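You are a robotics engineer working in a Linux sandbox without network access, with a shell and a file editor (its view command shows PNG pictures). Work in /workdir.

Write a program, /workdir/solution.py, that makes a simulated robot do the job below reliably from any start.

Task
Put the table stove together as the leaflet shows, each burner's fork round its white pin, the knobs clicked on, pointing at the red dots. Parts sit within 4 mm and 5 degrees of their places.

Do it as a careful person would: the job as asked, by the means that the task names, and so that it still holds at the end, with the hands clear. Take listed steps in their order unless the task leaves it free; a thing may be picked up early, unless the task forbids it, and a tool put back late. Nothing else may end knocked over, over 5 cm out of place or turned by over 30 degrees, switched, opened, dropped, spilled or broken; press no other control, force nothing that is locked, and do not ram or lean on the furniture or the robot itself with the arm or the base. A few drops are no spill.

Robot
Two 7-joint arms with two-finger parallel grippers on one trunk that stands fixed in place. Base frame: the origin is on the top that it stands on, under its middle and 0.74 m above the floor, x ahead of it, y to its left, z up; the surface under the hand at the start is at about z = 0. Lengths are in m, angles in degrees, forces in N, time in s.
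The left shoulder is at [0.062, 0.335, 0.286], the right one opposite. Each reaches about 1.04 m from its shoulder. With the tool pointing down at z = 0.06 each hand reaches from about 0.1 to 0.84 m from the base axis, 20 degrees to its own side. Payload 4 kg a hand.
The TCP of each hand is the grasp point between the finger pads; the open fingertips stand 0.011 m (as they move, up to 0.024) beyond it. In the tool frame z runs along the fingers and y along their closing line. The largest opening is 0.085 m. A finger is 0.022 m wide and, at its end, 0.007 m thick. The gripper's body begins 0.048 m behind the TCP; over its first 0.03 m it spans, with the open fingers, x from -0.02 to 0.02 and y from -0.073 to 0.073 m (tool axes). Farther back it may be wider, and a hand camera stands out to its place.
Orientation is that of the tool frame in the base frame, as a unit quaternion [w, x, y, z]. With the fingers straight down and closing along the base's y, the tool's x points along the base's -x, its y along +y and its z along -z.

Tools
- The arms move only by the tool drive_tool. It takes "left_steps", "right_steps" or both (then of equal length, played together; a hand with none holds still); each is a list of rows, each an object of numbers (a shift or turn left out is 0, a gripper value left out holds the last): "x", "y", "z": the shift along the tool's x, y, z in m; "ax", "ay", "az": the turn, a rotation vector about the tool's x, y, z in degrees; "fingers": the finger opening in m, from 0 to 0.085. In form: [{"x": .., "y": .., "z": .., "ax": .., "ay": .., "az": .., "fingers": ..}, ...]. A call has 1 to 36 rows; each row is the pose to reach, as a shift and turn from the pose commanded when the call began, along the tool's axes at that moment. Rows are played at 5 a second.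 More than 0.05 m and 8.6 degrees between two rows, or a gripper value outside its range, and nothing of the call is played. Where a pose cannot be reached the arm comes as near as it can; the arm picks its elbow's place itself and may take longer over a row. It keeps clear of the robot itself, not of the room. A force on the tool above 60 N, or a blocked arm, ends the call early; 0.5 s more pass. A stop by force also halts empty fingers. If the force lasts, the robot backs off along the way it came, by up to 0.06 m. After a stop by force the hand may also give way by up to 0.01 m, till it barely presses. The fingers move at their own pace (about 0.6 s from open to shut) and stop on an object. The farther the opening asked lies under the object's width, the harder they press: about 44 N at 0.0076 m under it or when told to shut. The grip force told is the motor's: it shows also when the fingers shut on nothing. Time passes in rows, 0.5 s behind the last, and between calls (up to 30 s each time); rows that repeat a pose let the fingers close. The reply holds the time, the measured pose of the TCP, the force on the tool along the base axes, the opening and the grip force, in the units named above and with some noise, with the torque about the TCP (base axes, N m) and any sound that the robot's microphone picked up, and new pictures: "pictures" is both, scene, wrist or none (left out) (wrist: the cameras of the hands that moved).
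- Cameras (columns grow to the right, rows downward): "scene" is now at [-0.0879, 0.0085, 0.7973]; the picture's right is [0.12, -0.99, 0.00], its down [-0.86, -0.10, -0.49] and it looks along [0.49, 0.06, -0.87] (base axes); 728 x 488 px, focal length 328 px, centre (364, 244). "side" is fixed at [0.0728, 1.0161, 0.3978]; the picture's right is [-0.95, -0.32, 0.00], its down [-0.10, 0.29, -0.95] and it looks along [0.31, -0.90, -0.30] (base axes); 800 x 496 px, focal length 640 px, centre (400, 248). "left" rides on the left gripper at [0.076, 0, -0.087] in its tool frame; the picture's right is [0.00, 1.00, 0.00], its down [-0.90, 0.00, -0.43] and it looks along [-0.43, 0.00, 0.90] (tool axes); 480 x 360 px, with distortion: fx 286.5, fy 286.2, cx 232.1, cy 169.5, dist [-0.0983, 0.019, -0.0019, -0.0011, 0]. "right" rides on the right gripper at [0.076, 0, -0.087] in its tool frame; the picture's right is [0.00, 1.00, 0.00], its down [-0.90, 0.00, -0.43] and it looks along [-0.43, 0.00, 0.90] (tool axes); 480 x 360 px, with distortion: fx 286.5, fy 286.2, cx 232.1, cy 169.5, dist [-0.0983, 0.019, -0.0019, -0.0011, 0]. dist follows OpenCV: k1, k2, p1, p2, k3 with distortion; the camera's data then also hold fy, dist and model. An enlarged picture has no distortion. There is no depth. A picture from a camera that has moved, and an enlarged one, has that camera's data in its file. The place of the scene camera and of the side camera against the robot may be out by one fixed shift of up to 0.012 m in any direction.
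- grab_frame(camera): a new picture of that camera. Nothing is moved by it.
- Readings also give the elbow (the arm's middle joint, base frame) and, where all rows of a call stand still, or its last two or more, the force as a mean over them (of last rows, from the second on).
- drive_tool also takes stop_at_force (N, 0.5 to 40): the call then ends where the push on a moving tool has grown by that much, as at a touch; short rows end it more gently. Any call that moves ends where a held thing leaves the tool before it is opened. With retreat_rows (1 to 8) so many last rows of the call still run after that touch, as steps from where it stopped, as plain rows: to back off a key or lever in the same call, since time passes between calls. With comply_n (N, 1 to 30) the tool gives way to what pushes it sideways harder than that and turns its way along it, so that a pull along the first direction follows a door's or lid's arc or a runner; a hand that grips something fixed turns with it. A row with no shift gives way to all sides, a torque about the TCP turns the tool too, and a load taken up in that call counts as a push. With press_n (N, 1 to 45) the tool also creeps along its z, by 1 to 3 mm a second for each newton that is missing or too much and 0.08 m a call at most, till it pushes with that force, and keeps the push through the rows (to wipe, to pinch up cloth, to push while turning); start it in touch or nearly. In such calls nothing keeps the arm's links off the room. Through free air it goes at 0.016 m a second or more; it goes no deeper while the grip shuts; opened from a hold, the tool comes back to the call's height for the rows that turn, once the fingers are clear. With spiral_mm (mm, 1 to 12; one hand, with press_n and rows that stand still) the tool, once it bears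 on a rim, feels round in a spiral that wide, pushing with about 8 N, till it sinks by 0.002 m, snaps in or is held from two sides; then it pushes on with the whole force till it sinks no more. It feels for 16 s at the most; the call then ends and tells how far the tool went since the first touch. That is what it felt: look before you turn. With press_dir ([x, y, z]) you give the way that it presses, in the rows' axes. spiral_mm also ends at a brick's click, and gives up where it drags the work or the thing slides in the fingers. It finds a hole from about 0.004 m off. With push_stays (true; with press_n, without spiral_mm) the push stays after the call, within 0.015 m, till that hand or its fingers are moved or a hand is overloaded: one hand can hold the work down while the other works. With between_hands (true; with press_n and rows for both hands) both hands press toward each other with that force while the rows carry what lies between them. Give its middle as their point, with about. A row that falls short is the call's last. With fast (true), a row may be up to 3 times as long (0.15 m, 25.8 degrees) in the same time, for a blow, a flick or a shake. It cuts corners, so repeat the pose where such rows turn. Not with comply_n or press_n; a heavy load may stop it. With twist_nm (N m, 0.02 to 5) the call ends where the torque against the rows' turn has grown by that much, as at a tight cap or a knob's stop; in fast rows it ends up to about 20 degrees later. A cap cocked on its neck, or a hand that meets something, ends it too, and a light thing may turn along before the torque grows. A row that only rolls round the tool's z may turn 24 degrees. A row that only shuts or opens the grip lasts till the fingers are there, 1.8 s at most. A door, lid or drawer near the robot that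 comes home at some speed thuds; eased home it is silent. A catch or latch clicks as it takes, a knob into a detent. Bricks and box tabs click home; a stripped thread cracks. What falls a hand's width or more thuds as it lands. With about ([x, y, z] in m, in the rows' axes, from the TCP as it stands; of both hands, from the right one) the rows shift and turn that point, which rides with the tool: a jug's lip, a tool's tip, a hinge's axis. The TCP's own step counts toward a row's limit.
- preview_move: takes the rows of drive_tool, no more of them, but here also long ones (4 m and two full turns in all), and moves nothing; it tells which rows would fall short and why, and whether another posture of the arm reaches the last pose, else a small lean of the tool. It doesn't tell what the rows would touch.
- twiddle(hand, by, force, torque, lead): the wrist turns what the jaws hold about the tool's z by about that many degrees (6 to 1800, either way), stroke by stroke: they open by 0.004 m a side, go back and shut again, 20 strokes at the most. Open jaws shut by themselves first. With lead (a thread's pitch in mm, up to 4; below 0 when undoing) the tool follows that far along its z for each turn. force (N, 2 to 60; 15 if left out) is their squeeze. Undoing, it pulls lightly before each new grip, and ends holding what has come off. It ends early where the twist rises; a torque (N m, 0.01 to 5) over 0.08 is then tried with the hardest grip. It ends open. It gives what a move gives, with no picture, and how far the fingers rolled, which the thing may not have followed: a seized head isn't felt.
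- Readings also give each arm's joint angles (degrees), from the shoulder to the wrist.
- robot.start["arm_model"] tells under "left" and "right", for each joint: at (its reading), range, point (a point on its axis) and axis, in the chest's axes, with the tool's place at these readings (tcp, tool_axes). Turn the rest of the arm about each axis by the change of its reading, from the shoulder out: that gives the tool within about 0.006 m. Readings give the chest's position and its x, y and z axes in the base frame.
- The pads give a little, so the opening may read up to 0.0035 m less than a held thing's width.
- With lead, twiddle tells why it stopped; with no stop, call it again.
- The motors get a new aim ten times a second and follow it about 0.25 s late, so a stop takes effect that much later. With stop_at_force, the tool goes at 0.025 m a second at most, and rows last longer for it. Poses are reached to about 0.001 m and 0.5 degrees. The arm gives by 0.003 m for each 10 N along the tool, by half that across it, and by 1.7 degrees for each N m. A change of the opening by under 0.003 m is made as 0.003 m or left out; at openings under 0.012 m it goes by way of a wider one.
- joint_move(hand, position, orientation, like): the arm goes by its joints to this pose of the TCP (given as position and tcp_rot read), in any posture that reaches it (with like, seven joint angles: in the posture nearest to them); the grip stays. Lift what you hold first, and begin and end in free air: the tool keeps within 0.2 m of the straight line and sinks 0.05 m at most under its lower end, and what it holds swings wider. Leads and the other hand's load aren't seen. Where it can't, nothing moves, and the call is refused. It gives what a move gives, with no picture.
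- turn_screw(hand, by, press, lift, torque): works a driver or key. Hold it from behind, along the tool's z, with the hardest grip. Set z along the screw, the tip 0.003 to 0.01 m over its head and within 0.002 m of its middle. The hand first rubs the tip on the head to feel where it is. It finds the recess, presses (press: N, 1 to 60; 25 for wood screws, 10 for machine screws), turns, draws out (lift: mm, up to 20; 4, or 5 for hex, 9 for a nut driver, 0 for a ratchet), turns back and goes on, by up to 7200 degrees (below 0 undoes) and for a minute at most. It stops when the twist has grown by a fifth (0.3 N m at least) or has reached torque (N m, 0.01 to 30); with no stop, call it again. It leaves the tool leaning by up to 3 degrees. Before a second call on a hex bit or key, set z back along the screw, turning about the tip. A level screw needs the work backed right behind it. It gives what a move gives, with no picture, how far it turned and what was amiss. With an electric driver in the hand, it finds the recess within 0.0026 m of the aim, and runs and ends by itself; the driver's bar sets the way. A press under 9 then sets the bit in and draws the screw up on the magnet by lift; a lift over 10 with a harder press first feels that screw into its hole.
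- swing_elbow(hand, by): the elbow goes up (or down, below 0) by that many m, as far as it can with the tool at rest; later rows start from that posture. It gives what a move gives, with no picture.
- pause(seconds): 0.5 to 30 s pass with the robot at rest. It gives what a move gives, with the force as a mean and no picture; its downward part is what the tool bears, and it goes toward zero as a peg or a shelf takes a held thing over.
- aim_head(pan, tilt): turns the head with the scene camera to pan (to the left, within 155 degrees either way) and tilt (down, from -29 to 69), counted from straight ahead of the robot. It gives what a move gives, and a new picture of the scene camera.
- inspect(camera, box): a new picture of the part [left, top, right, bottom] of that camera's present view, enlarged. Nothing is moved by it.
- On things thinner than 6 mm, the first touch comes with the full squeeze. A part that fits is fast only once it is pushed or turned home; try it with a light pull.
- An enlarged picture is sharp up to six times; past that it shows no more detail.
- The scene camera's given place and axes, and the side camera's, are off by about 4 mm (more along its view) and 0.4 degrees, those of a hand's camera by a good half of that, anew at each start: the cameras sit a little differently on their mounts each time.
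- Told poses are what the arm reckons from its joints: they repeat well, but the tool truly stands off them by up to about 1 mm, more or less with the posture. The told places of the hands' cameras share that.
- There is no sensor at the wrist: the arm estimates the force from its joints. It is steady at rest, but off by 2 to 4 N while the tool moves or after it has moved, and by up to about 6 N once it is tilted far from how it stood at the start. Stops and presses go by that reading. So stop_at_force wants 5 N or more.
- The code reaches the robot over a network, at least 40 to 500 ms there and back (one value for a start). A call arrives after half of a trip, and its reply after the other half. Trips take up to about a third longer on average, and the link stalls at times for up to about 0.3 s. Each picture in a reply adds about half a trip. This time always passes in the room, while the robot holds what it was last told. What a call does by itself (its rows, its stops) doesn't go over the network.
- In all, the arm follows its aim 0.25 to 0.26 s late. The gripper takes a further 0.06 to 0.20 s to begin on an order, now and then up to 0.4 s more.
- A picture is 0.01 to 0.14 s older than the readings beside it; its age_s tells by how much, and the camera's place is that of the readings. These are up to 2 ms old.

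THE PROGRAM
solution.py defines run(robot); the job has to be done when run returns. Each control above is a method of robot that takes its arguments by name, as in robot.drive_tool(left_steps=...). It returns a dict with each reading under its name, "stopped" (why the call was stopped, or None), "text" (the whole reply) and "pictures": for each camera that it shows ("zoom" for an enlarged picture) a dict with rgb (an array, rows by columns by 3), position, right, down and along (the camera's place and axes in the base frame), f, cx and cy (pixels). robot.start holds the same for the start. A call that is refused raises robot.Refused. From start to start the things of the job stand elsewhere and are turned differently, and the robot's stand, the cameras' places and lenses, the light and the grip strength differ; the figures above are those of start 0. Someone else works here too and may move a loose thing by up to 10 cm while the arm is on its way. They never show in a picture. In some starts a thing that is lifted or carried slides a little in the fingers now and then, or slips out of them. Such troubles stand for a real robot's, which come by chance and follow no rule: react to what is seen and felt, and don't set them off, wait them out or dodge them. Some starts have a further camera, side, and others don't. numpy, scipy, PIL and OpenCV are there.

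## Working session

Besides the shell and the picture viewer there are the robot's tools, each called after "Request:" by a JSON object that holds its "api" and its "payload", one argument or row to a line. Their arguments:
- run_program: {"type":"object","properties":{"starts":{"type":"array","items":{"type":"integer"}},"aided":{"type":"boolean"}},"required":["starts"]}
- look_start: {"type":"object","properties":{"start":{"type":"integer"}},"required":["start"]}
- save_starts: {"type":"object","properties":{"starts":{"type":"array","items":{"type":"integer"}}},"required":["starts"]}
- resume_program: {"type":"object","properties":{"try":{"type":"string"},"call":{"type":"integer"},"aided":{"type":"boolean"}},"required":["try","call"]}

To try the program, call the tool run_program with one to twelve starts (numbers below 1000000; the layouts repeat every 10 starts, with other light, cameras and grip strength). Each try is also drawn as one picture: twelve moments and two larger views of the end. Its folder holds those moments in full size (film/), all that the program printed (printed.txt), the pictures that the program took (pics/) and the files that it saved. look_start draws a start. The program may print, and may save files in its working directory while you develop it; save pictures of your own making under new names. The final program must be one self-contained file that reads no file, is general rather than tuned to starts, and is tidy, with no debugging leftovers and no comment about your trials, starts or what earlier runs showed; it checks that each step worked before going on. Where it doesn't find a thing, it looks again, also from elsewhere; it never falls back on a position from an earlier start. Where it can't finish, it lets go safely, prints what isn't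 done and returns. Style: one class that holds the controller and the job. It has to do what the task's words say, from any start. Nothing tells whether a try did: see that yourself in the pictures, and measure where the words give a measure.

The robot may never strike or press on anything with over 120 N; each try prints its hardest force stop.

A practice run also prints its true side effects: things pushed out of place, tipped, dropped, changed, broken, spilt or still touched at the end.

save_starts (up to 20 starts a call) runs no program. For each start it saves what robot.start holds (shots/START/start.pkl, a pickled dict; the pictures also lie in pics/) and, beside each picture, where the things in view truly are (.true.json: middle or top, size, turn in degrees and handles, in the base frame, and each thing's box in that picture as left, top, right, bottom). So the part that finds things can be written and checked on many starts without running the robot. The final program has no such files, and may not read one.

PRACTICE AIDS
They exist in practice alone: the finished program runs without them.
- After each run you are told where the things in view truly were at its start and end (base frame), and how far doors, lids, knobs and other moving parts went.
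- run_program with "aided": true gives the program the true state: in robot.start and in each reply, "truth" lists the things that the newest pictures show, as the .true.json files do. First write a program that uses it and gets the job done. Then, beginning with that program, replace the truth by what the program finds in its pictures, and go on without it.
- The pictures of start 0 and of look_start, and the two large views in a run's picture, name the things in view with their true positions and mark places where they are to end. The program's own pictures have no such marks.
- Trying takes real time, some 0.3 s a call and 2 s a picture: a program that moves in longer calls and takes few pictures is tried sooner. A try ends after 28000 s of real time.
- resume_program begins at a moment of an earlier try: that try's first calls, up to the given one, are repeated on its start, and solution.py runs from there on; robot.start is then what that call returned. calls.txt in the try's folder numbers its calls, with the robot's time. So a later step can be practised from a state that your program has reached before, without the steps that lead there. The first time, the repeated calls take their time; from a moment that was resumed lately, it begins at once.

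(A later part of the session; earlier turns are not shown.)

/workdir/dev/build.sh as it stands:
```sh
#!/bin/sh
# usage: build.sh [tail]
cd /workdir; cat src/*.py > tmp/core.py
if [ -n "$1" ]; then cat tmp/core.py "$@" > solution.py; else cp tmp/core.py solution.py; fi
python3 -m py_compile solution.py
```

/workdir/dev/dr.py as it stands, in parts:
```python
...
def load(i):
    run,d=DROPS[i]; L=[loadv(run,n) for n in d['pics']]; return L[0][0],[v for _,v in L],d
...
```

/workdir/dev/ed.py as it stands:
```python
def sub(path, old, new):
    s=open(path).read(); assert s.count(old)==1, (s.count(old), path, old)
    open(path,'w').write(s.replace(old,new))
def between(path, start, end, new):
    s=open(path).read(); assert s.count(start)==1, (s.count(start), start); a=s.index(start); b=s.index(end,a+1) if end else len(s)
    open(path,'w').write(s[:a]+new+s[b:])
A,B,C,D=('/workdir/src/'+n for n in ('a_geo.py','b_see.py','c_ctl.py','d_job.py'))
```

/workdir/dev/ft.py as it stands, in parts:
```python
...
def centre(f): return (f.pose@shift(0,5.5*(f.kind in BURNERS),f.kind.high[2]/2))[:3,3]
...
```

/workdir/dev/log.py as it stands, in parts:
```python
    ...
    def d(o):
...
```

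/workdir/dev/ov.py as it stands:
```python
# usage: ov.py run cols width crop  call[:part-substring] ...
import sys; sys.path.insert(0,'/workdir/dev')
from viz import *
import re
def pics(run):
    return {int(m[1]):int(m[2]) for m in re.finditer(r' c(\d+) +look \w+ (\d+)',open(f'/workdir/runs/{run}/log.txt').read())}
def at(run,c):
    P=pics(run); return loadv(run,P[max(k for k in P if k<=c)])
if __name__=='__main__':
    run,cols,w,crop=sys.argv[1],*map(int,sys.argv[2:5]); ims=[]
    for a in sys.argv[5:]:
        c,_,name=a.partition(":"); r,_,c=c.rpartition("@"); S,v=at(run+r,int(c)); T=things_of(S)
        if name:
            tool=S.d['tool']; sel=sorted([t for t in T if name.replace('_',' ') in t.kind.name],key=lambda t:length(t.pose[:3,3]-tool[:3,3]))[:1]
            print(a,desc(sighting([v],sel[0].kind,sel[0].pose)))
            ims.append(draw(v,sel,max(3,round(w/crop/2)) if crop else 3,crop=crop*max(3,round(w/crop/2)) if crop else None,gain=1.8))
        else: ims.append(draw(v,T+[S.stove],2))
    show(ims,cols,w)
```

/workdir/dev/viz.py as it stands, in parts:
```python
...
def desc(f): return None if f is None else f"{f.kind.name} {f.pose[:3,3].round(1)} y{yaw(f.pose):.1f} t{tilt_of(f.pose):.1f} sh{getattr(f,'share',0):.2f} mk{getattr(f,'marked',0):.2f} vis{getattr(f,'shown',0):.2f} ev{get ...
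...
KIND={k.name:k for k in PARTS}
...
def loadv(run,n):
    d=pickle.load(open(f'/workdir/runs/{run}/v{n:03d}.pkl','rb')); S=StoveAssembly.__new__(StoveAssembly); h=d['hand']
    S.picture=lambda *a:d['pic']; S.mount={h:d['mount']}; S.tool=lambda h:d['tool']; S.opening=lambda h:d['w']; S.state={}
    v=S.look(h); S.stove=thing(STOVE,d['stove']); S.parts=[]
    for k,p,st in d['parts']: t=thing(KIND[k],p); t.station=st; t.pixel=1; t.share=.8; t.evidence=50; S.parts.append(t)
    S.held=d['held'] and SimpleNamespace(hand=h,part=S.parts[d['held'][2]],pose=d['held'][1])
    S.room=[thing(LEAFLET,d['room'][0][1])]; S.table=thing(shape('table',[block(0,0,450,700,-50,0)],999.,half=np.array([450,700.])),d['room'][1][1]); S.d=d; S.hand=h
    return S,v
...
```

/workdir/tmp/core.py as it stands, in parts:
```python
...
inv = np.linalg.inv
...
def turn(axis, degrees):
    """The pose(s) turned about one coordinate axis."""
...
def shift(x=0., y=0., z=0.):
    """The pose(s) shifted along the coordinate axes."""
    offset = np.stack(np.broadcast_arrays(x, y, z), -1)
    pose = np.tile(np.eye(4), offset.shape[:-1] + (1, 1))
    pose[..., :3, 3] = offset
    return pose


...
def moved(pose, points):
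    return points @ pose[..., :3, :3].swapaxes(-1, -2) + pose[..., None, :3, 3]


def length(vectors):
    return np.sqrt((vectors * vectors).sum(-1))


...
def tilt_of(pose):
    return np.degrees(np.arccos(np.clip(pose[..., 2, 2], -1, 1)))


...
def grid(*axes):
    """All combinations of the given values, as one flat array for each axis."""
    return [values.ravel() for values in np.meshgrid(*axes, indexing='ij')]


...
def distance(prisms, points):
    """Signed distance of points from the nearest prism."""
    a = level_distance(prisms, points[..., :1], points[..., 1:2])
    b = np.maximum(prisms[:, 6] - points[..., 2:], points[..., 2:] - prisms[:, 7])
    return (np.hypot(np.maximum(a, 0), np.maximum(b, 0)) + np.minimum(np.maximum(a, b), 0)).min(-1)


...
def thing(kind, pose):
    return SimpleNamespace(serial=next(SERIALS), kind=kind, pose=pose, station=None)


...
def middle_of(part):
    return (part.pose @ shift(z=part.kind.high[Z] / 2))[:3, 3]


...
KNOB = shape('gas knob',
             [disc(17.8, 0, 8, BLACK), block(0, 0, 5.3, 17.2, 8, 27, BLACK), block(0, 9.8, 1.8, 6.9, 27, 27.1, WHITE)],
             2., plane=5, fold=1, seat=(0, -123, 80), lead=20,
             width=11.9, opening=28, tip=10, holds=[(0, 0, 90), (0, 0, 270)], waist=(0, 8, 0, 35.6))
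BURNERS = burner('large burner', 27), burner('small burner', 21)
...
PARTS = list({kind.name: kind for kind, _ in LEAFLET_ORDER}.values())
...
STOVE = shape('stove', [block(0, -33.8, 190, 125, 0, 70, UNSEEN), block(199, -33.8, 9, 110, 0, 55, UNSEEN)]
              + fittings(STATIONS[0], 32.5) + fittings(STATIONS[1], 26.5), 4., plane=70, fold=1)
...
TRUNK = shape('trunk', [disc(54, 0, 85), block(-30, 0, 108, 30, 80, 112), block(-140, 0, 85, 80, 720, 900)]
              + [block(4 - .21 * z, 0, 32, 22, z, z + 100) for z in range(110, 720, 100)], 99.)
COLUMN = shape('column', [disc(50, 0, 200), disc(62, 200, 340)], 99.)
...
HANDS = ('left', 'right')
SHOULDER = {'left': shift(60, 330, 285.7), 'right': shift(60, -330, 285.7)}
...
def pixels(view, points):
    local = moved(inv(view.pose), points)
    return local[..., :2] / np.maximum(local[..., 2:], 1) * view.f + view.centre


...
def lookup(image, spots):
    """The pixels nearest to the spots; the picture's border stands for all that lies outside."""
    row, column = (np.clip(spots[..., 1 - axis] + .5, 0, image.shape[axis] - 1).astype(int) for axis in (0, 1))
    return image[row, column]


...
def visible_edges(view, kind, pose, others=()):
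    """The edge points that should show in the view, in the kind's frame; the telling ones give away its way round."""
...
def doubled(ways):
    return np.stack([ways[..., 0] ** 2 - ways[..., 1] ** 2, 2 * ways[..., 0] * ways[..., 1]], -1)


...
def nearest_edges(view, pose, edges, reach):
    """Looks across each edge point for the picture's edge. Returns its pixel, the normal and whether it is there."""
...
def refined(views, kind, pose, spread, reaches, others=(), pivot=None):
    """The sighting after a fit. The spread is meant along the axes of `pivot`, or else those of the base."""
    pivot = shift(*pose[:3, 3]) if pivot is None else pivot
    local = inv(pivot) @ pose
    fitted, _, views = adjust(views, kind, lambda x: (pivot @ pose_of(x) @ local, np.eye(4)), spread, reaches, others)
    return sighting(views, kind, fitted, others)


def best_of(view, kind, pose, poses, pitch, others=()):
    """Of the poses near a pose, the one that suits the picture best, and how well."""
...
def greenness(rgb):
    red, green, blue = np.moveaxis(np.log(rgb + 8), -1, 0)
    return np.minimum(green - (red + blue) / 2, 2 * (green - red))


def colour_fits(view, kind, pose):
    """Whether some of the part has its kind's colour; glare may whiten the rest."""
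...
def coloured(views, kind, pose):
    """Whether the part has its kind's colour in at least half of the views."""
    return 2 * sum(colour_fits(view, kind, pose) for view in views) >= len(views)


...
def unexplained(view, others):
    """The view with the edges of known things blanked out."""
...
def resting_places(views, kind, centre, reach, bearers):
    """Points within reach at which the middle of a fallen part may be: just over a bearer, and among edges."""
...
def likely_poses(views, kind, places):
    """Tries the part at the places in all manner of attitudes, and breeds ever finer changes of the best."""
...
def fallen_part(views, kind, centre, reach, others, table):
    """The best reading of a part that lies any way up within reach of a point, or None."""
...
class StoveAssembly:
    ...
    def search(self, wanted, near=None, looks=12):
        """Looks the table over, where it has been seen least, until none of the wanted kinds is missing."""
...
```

View /workdir/tmp/a.png

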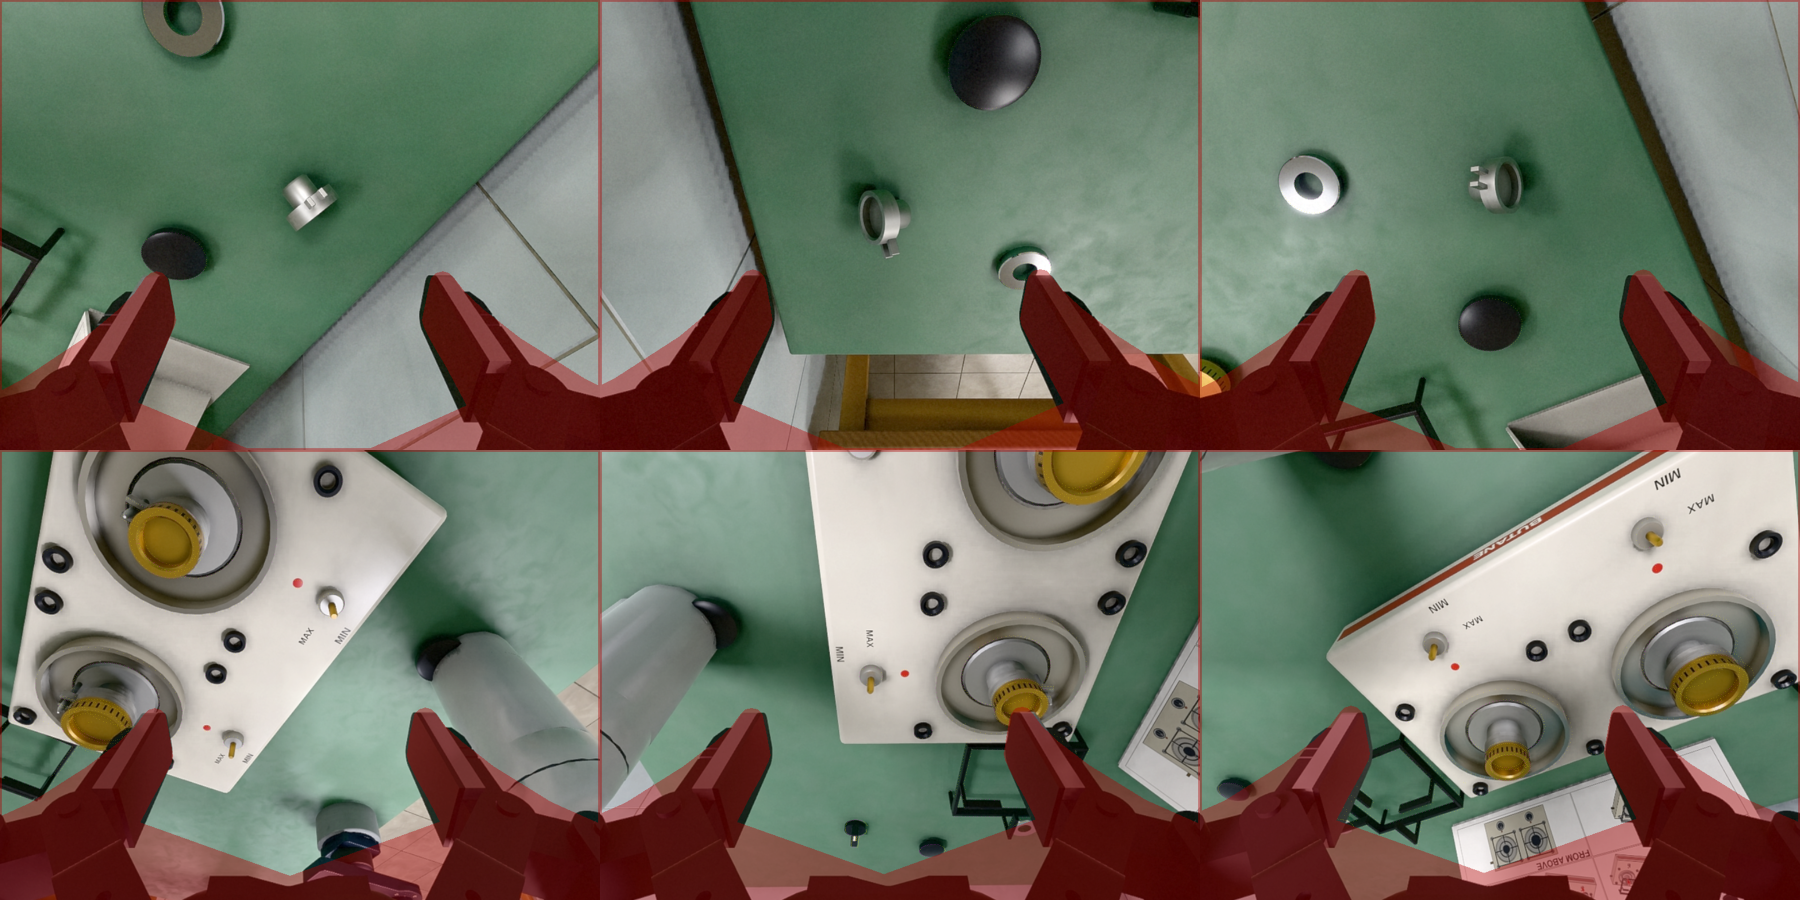

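```bash
cd /workdir; cat > tmp/fp2.py <<'E'
import sys; sys.path.insert(0,'/workdir/dev')
from ov import *
import core
run,cs,k='023_start125',(381,386,392),BURNERS[1]
L=[at(run,x) for x in cs]; S=L[-1][0]; V=[v for _,v in L]
others=[S.stove]+S.room+S.parts+[thing(TRUNK,np.eye(4))]
cf=core.colour_fits
def spy(view,kind,pose):
    points = np.transpose(grid(*np.linspace(k.low, k.high, 17).T))
    spots = pixels(view, moved(pose, points[distance(k.prisms, points) < -1]))
    colours = lookup(view.rgb, spots)[lookup(view.free, spots) > 0]
    r=cf(view,kind,pose); print('   ',r,len(colours),colours.mean(0).round(),np.percentile(greenness(colours),(10,25,50)).round(2), greenness(np.median(view.rgb.reshape(-1,3),0)).round(2)); return r
core.colour_fits=spy
rf=core.refined
def rs(*a):
    f=rf(*a); 
    if f.share>.45: print(desc(f),f.count)
    return f
core.refined=rs
print(fallen_part(V,k,np.array([708,526,0.]),115,others,S.table) is not None)
E
OMP_NUM_THREADS=1 python3 tmp/fp2.py | head -24
```

```text
small burner [698.7 539.4   9.8] y3.1 t60.2 sh0.53 mk0.01 vis1.00 ev101 663
small burner [698.6 539.4  10. ] y-103.1 t60.3 sh0.62 mk0.11 vis1.00 ev156 473
small burner [698.6 539.4   9.9] y22.7 t60.2 sh0.49 mk0.10 vis1.00 ev45 606
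small burner [698.7 539.4   9.8] y-107.6 t60.2 sh0.62 mk0.21 vis1.00 ev157 468
small burner [698.6 539.4   9.9] y22.5 t60.3 sh0.49 mk0.10 vis1.00 ev43 603
small burner [698.6 539.5   9.8] y-107.9 t60.2 sh0.62 mk0.21 vis1.00 ev168 482
small burner [698.7 539.4   9.9] y-7.6 t60.2 sh0.49 mk0.02 vis1.00 ev41 583
small burner [698.6 539.4  10. ] y-103.2 t60.3 sh0.62 mk0.08 vis1.00 ev162 476
small burner [698.6 539.4   9.9] y-8.4 t60.2 sh0.49 mk0.02 vis1.00 ev42 584
small burner [698.6 539.4  10. ] y-103.2 t60.3 sh0.62 mk0.08 vis1.00 ev162 476
small burner [698.6 539.4   9.9] y23.6 t60.2 sh0.49 mk0.10 vis1.00 ev49 608
small burner [698.6 539.4  10. ] y-103.2 t60.3 sh0.62 mk0.08 vis1.00 ev164 476
small burner [698.6 539.4   9.9] y22.0 t60.2 sh0.50 mk0.10 vis1.00 ev56 611
small burner [698.6 539.5   9.8] y-107.9 t60.2 sh0.62 mk0.21 vis1.00 ev168 482
small burner [698.6 539.4   9.9] y22.1 t60.3 sh0.49 mk0.10 vis1.00 ev51 610
small burner [698.6 539.5   9.8] y-107.9 t60.2 sh0.62 mk0.21 vis1.00 ev167 481
False
```

```bash
cd /workdir; python3 - <<'E'
import sys; sys.path.insert(0,'dev')
from ed import *
between(B,"def fallen_part(views","    part = max(found, key=lambda part: part.merit",'''def gap_over(bearers, kind, poses):
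    """For each pose, how far a part would float over the nearest bearer; below zero it would sink in."""
    points = moved(poses, kind.points[::2])
    return np.min([distance(bearer.kind.prisms, moved(inv(bearer.pose), points)).min(-1) for bearer in bearers], 0)


def fallen_part(views, kind, centre, reach, others, table):
    """The best reading of a part that lies any way up within reach of a point, or None."""
    if len(views) < 2:
        return None
    views = [unexplained(view, others) for view in views]
    bearers = [table] + [other for other in others if other.kind in (STOVE, *PARTS)
                         and length(other.pose[:2, 3] - centre[:2]) < reach + 2 * other.kind.radius + 2 * kind.radius]
    places = resting_places(views, kind, centre, reach, bearers)
    found = []
    for pose in likely_poses(views, kind, places) if len(places) else ():
        part = refined(views, kind, pose, (3, 3, 3, 6, 6, 6), (4, 2.5, 1.5, 1), others)
        if kind.fold == 1 and part.share > .35:
            turned = part.pose @ turn(Z, np.arange(0, 360, 180 if kind is KNOB else 3))
            gaps = gap_over(bearers, kind, turned)
            pose = max(turned[gaps > min(gaps.max(), 0) - 2.5],
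                       key=lambda pose: sum(best_of(view, kind, pose, pose[None], 1.5)[0] for view in views))
            part = refined(views, kind, pose, (3, 3, 3, 6, 6, 6), (1.5, 1, .7), others)
        gap = gap_over(bearers, kind, part.pose)
        part.merit = part.count * (part.share - .3) * (1 - np.clip(abs(gap) / 10 - .15, 0, .3))
        resting = -6 - kind.radius / 10 < gap < 7
        plain = part.share > .45 and part.count * kind.pitch > 6 * kind.radius * len(views)
        if 'SPY' in globals(): SPY(views, part, gap, others)
        if resting and plain and coloured(views, kind, part.pose):
            found.append(part)
''')
E
dev/build.sh dev/log.py
cat > dev/feat.py <<'E'
# features of all candidates of logged fallen_part calls: feat.py half
import sys; sys.path.insert(0,'/workdir/dev')
from ov import *
import core, pickle, random
random.seed(1); jobs=[]
for run in sorted(p.split('/')[-1] for a in ('019','020','021','022','023') for p in glob.glob(f'/workdir/runs/{a}*')):
    looks=[]; first=False
    for l in open(f'/workdir/runs/{run}/log.txt'):
        m=re.search(r' look \w+ (\d+)',l)
        if m: looks.append(int(m[1]))
        if '> lose' in l: first=True
        m=re.search(r'c(\d+) +fallen_part (\d) ([a-z ]+) \[([^\]]*)\] (\d+) -> (.*)',l)
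        if not m or m[5]!='115' or int(m[2])<2: continue
        none=m[6].startswith('None'); sh=re.search(r'>s([\d.]+)n',m[6])
        hard=none and (first or random.random()<.12) or (not none and (float(sh[1])<.8 or 'OFF' in m[6]))
        if hard: jobs.append((run,m[1],looks[-int(m[2]):],m[3],m[4],m[6][:4]))
        first=False
print(len(jobs),flush=True); out=[]
for run,call,looks,name,c,was in jobs[int(sys.argv[1])::2]:
    L=[loadv(run,n) for n in looks]; S=L[-1][0]; k=KIND[name]; c=np.array(c.split(),float)
    T=[t for s,_ in L for t in s.d['truth'] or [] if t['name']==k.name and not any(p.kind is k and length(middle_of(p)-1000*np.array(t['centre']))<12 for p in S.parts)]
    near=[t for t in T if length(1000*np.array(t['centre'][:2])-c[:2])<120]
    others=[S.stove]+S.room+S.parts+[thing(TRUNK,np.eye(4))]+[thing(COLUMN,shift(*SHOULDER[h][:2,3])) for h in HANDS]
    rows=[]
    def spy(views,part,gap,others):
        if part.share<.35: return
        per=[]
        for v in views:
            e=visible_edges(v,k,part.pose,others)
            if len(e.points)<=8: continue
            slack=max(.55/e.pixel,1.); sp,n,th=nearest_edges(v,part.pose,e,slack); th&=length(sp-pixels(v,moved(part.pose,e.points)))<slack
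            per.append((n,th))
        err=min([length((part.pose@shift(0,5.5*(k in BURNERS),k.high[2]/2))[:3,3]-1000*np.array(t['centre']))+abs(tilt_of(part.pose)-t['tilt'])/4 for t in T],default=999)
        rows.append(dict(pose=part.pose,share=part.share,count=part.count,gap=gap,per=per,col=[colour_fits(v,k,part.pose) for v in views],err=err,merit=part.merit,marked=part.marked))
    core.SPY=spy
    fallen_part([v for _,v in L],k,c,115,others,S.table)
    out.append(dict(run=run,call=call,name=name,n=len(L),near=near[:1],was=was,rows=rows)); pickle.dump(out,open(f'/workdir/tmp/feat{sys.argv[1]}.pkl','wb'))
print('done')
E
for i in 0 1; do OMP_NUM_THREADS=1 nohup python3 dev/feat.py $i > tmp/feat$i.log 2>&1 & done; sleep 60; cat tmp/feat?.log
```

```text
136
136
```

```bash
cd /workdir; sleep 575; cat tmp/feat?.log; python3 -c "
import pickle
print([len(pickle.load(open(f'/workdir/tmp/feat{i}.pkl','rb'))) for i in (0,1)])"
```

```text
136
136
[25, 24]
```

```bash
cd /workdir; while [ $(cat tmp/feat?.log | grep -c -E "done|Error") -lt 2 ]; do sleep 10; done; cat tmp/feat?.log
```

```text
Still running in the background as job /tmp/bash_jobs.1000/5841a044b53f (pid 9324).
```

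```bash
cd /workdir; cat tmp/feat?.log; python3 -c "
import pickle
print([len(pickle.load(open(f'/workdir/tmp/feat{i}.pkl','rb'))) for i in (0,1)])"
cat > tmp/fa.py <<'E'
import sys; sys.path.insert(0,'/workdir/dev')
from ov import *
import pickle
R=[r for i in (0,1) for r in pickle.load(open(f'/workdir/tmp/feat{i}.pkl','rb'))]
def feats(r,x):
    k=KIND[r['name']]; x['ext']=x['count']*k.pitch/k.radius/r['n']
    x['var']=1-sum(length(doubled(n[t]).sum(0)) for n,t in x['per'])/max(sum(t.sum() for n,t in x['per']),1)
    x['min']=min([t.mean() for n,t in x['per']] or [0]); x['nv']=len(x['per']); x['rest']=-6-k.radius/10<x['gap']<7
def line(r,x): return f"{r['run'][-3:]} {r['call']:>4} {r['name'][:9]:9} s{x['share']:.2f} ext{x['ext']:4.1f} var{x['var']:.2f} min{x['min']:.2f} nv{x['nv']} g{x['gap']:4.0f} c{sum(x['col'])} T{tilt_of(x['pose']):.0f}"
tr,ph=[],[]
for r in R:
    for x in r['rows']: feats(r,x)
    good=[x for x in r['rows'] if x['err']<7]; bad=[x for x in r['rows'] if x['err']>25 and x['rest'] and x['share']>.45 and x['ext']>3 and sum(x['col'])>=1]
    if good: tr.append((r,max(good,key=lambda x:x['merit'])))
    elif r['near']: print('missed',r['run'],r['call'],r['name'],r['near'][0]['centre'],r['near'][0]['tilt'])
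    if bad and not good: ph.append((r,max(bad,key=lambda x:x['merit'])))
if __name__=='__main__':
    print('TRUE',len(tr))
    for r,x in tr:
        if x['share']<.6 or x['ext']<8 or x['var']<.4 or sum(x['col'])<3 or not x['rest']: print(line(r,x))
    print('PHANTOM',len(ph))
    for r,x in ph: print(line(r,x))
E
```

```text
136
136
[67, 66]
```

```bash
cd /workdir; OMP_NUM_THREADS=1 python3 tmp/fa.py
```

```text
missed 020_start64 829 knob ring [0.43, 0.137, 0.005] 180
missed 020_start60 783 gas knob [0.429, 0.004, 0.088] 120
missed 023_start121 505 knob ring [0.437, -0.356, 0.093] 131
TRUE 61
t60  708 gas knob  s0.67 ext 5.1 var0.66 min0.43 nv3 g   0 c3 T120
t60  813 gas knob  s0.80 ext 6.6 var0.60 min0.54 nv3 g   0 c3 T123
t63   98 drip pan  s0.76 ext 7.5 var0.83 min0.63 nv3 g  -2 c3 T0
t65  465 pan suppo s0.94 ext21.3 var0.88 min0.85 nv3 g  28 c3 T0
120  192 small bur s0.53 ext15.8 var0.67 min0.42 nv3 g  -0 c3 T59
t53  573 large bur s0.49 ext10.1 var0.78 min0.41 nv3 g  -6 c3 T9
t63  163 drip pan  s0.73 ext 6.5 var0.66 min0.53 nv3 g  -8 c2 T41
122  490 gas knob  s0.83 ext 4.8 var0.68 min0.70 nv3 g  -1 c3 T163
124  448 gas knob  s0.82 ext 6.7 var0.78 min0.77 nv3 g   1 c3 T179
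125  147 small bur s0.59 ext19.1 var0.48 min0.35 nv3 g   0 c3 T60
PHANTOM 10
t54  675 gas knob  s0.47 ext 3.8 var0.31 min0.11 nv3 g  -6 c2 T119
t63 1275 small fla s0.60 ext11.9 var0.05 min0.10 nv3 g  -1 c3 T84
t64 1152 knob ring s0.47 ext 6.5 var0.07 min0.20 nv3 g  -1 c3 T96
121  610 knob ring s0.47 ext 6.4 var0.57 min0.11 nv2 g  -2 c3 T78
121  731 knob ring s0.52 ext 6.6 var0.05 min0.20 nv3 g   0 c3 T51
t63 1321 small fla s0.60 ext10.0 var0.00 min0.17 nv3 g  -7 c3 T110
t64 1088 knob ring s0.50 ext 9.9 var0.02 min0.18 nv3 g   0 c3 T53
121 1892 knob ring s0.59 ext 6.6 var0.14 min0.22 nv3 g  -1 c3 T132
122 1040 gas knob  s0.51 ext 5.3 var0.00 min0.00 nv3 g  -7 c1 T102
122 1572 gas knob  s0.69 ext10.4 var0.35 min0.00 nv3 g  -6 c3 T76
```

```bash
cd /workdir; ls; grep -n "SPY" -r src; grep -n "def " src/b_see.py; wc -l src/*.py
```

```text
__pycache__
dev
old
pics
runs
shots
solution.py
src
start0
tmp
src/b_see.py:429:        if 'SPY' in globals(): SPY(views, part, gap, others)
8:def slopes(rgb):
18:def view_of(picture, mount):
30:def seen_from(view, pose):
34:def pixels(view, points):
39:def pixel_size(view, points):
43:def lookup(image, spots):
49:def blank_out(view, balls):
57:def in_sight(view, points, others):
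67:def own_edges(kind, eye, outlined):
84:def visible_edges(view, kind, pose, others=()):
94:def projected(view, poses, edges):
99:def doubled(ways):
103:def agreement(view, edges, poses, blur):
110:def nearest_edges(view, pose, edges, reach):
130:def adjust(views, kind, place, spread, reaches, others=()):
141:    def state(x):
146:    def misses(x, matches):
174:def sighting(views, kind, pose, others=()):
191:def strongest(sightings):
196:def refined(views, kind, pose, spread, reaches, others=(), pivot=None):
204:def best_of(view, kind, pose, poses, pitch, others=()):
213:def settle(view, kind, pose, reach, turns=(0,), others=()):
223:def plan_view(view, image, area, height, pitch):
232:def candidates(view, kind, area, height, count):
261:def greenness(rgb):
266:def colour_fits(view, kind, pose):
283:def coloured(views, kind, pose):
288:def recognise(view, kind, pose, reach, others=()):
302:def parts_in(view, kinds, area, others):
319:def overlap(a, b):
323:def unexplained(view, others):
336:def resting_places(views, kind, centre, reach, bearers):
354:def aspects(kind, count):
363:def likeness(view, kind, poses, samples, counts, blur):
379:def likely_poses(views, kind, places):
402:def gap_over(bearers, kind, poses):
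408:def fallen_part(views, kind, centre, reach, others, table):
438:def find_table(views):
456:def find_stoves(view, table):
463:def find_leaflet(view, table, others):
  428 src/a_geo.py
  475 src/b_see.py
  434 src/c_ctl.py
  367 src/d_job.py
 1704 total
```

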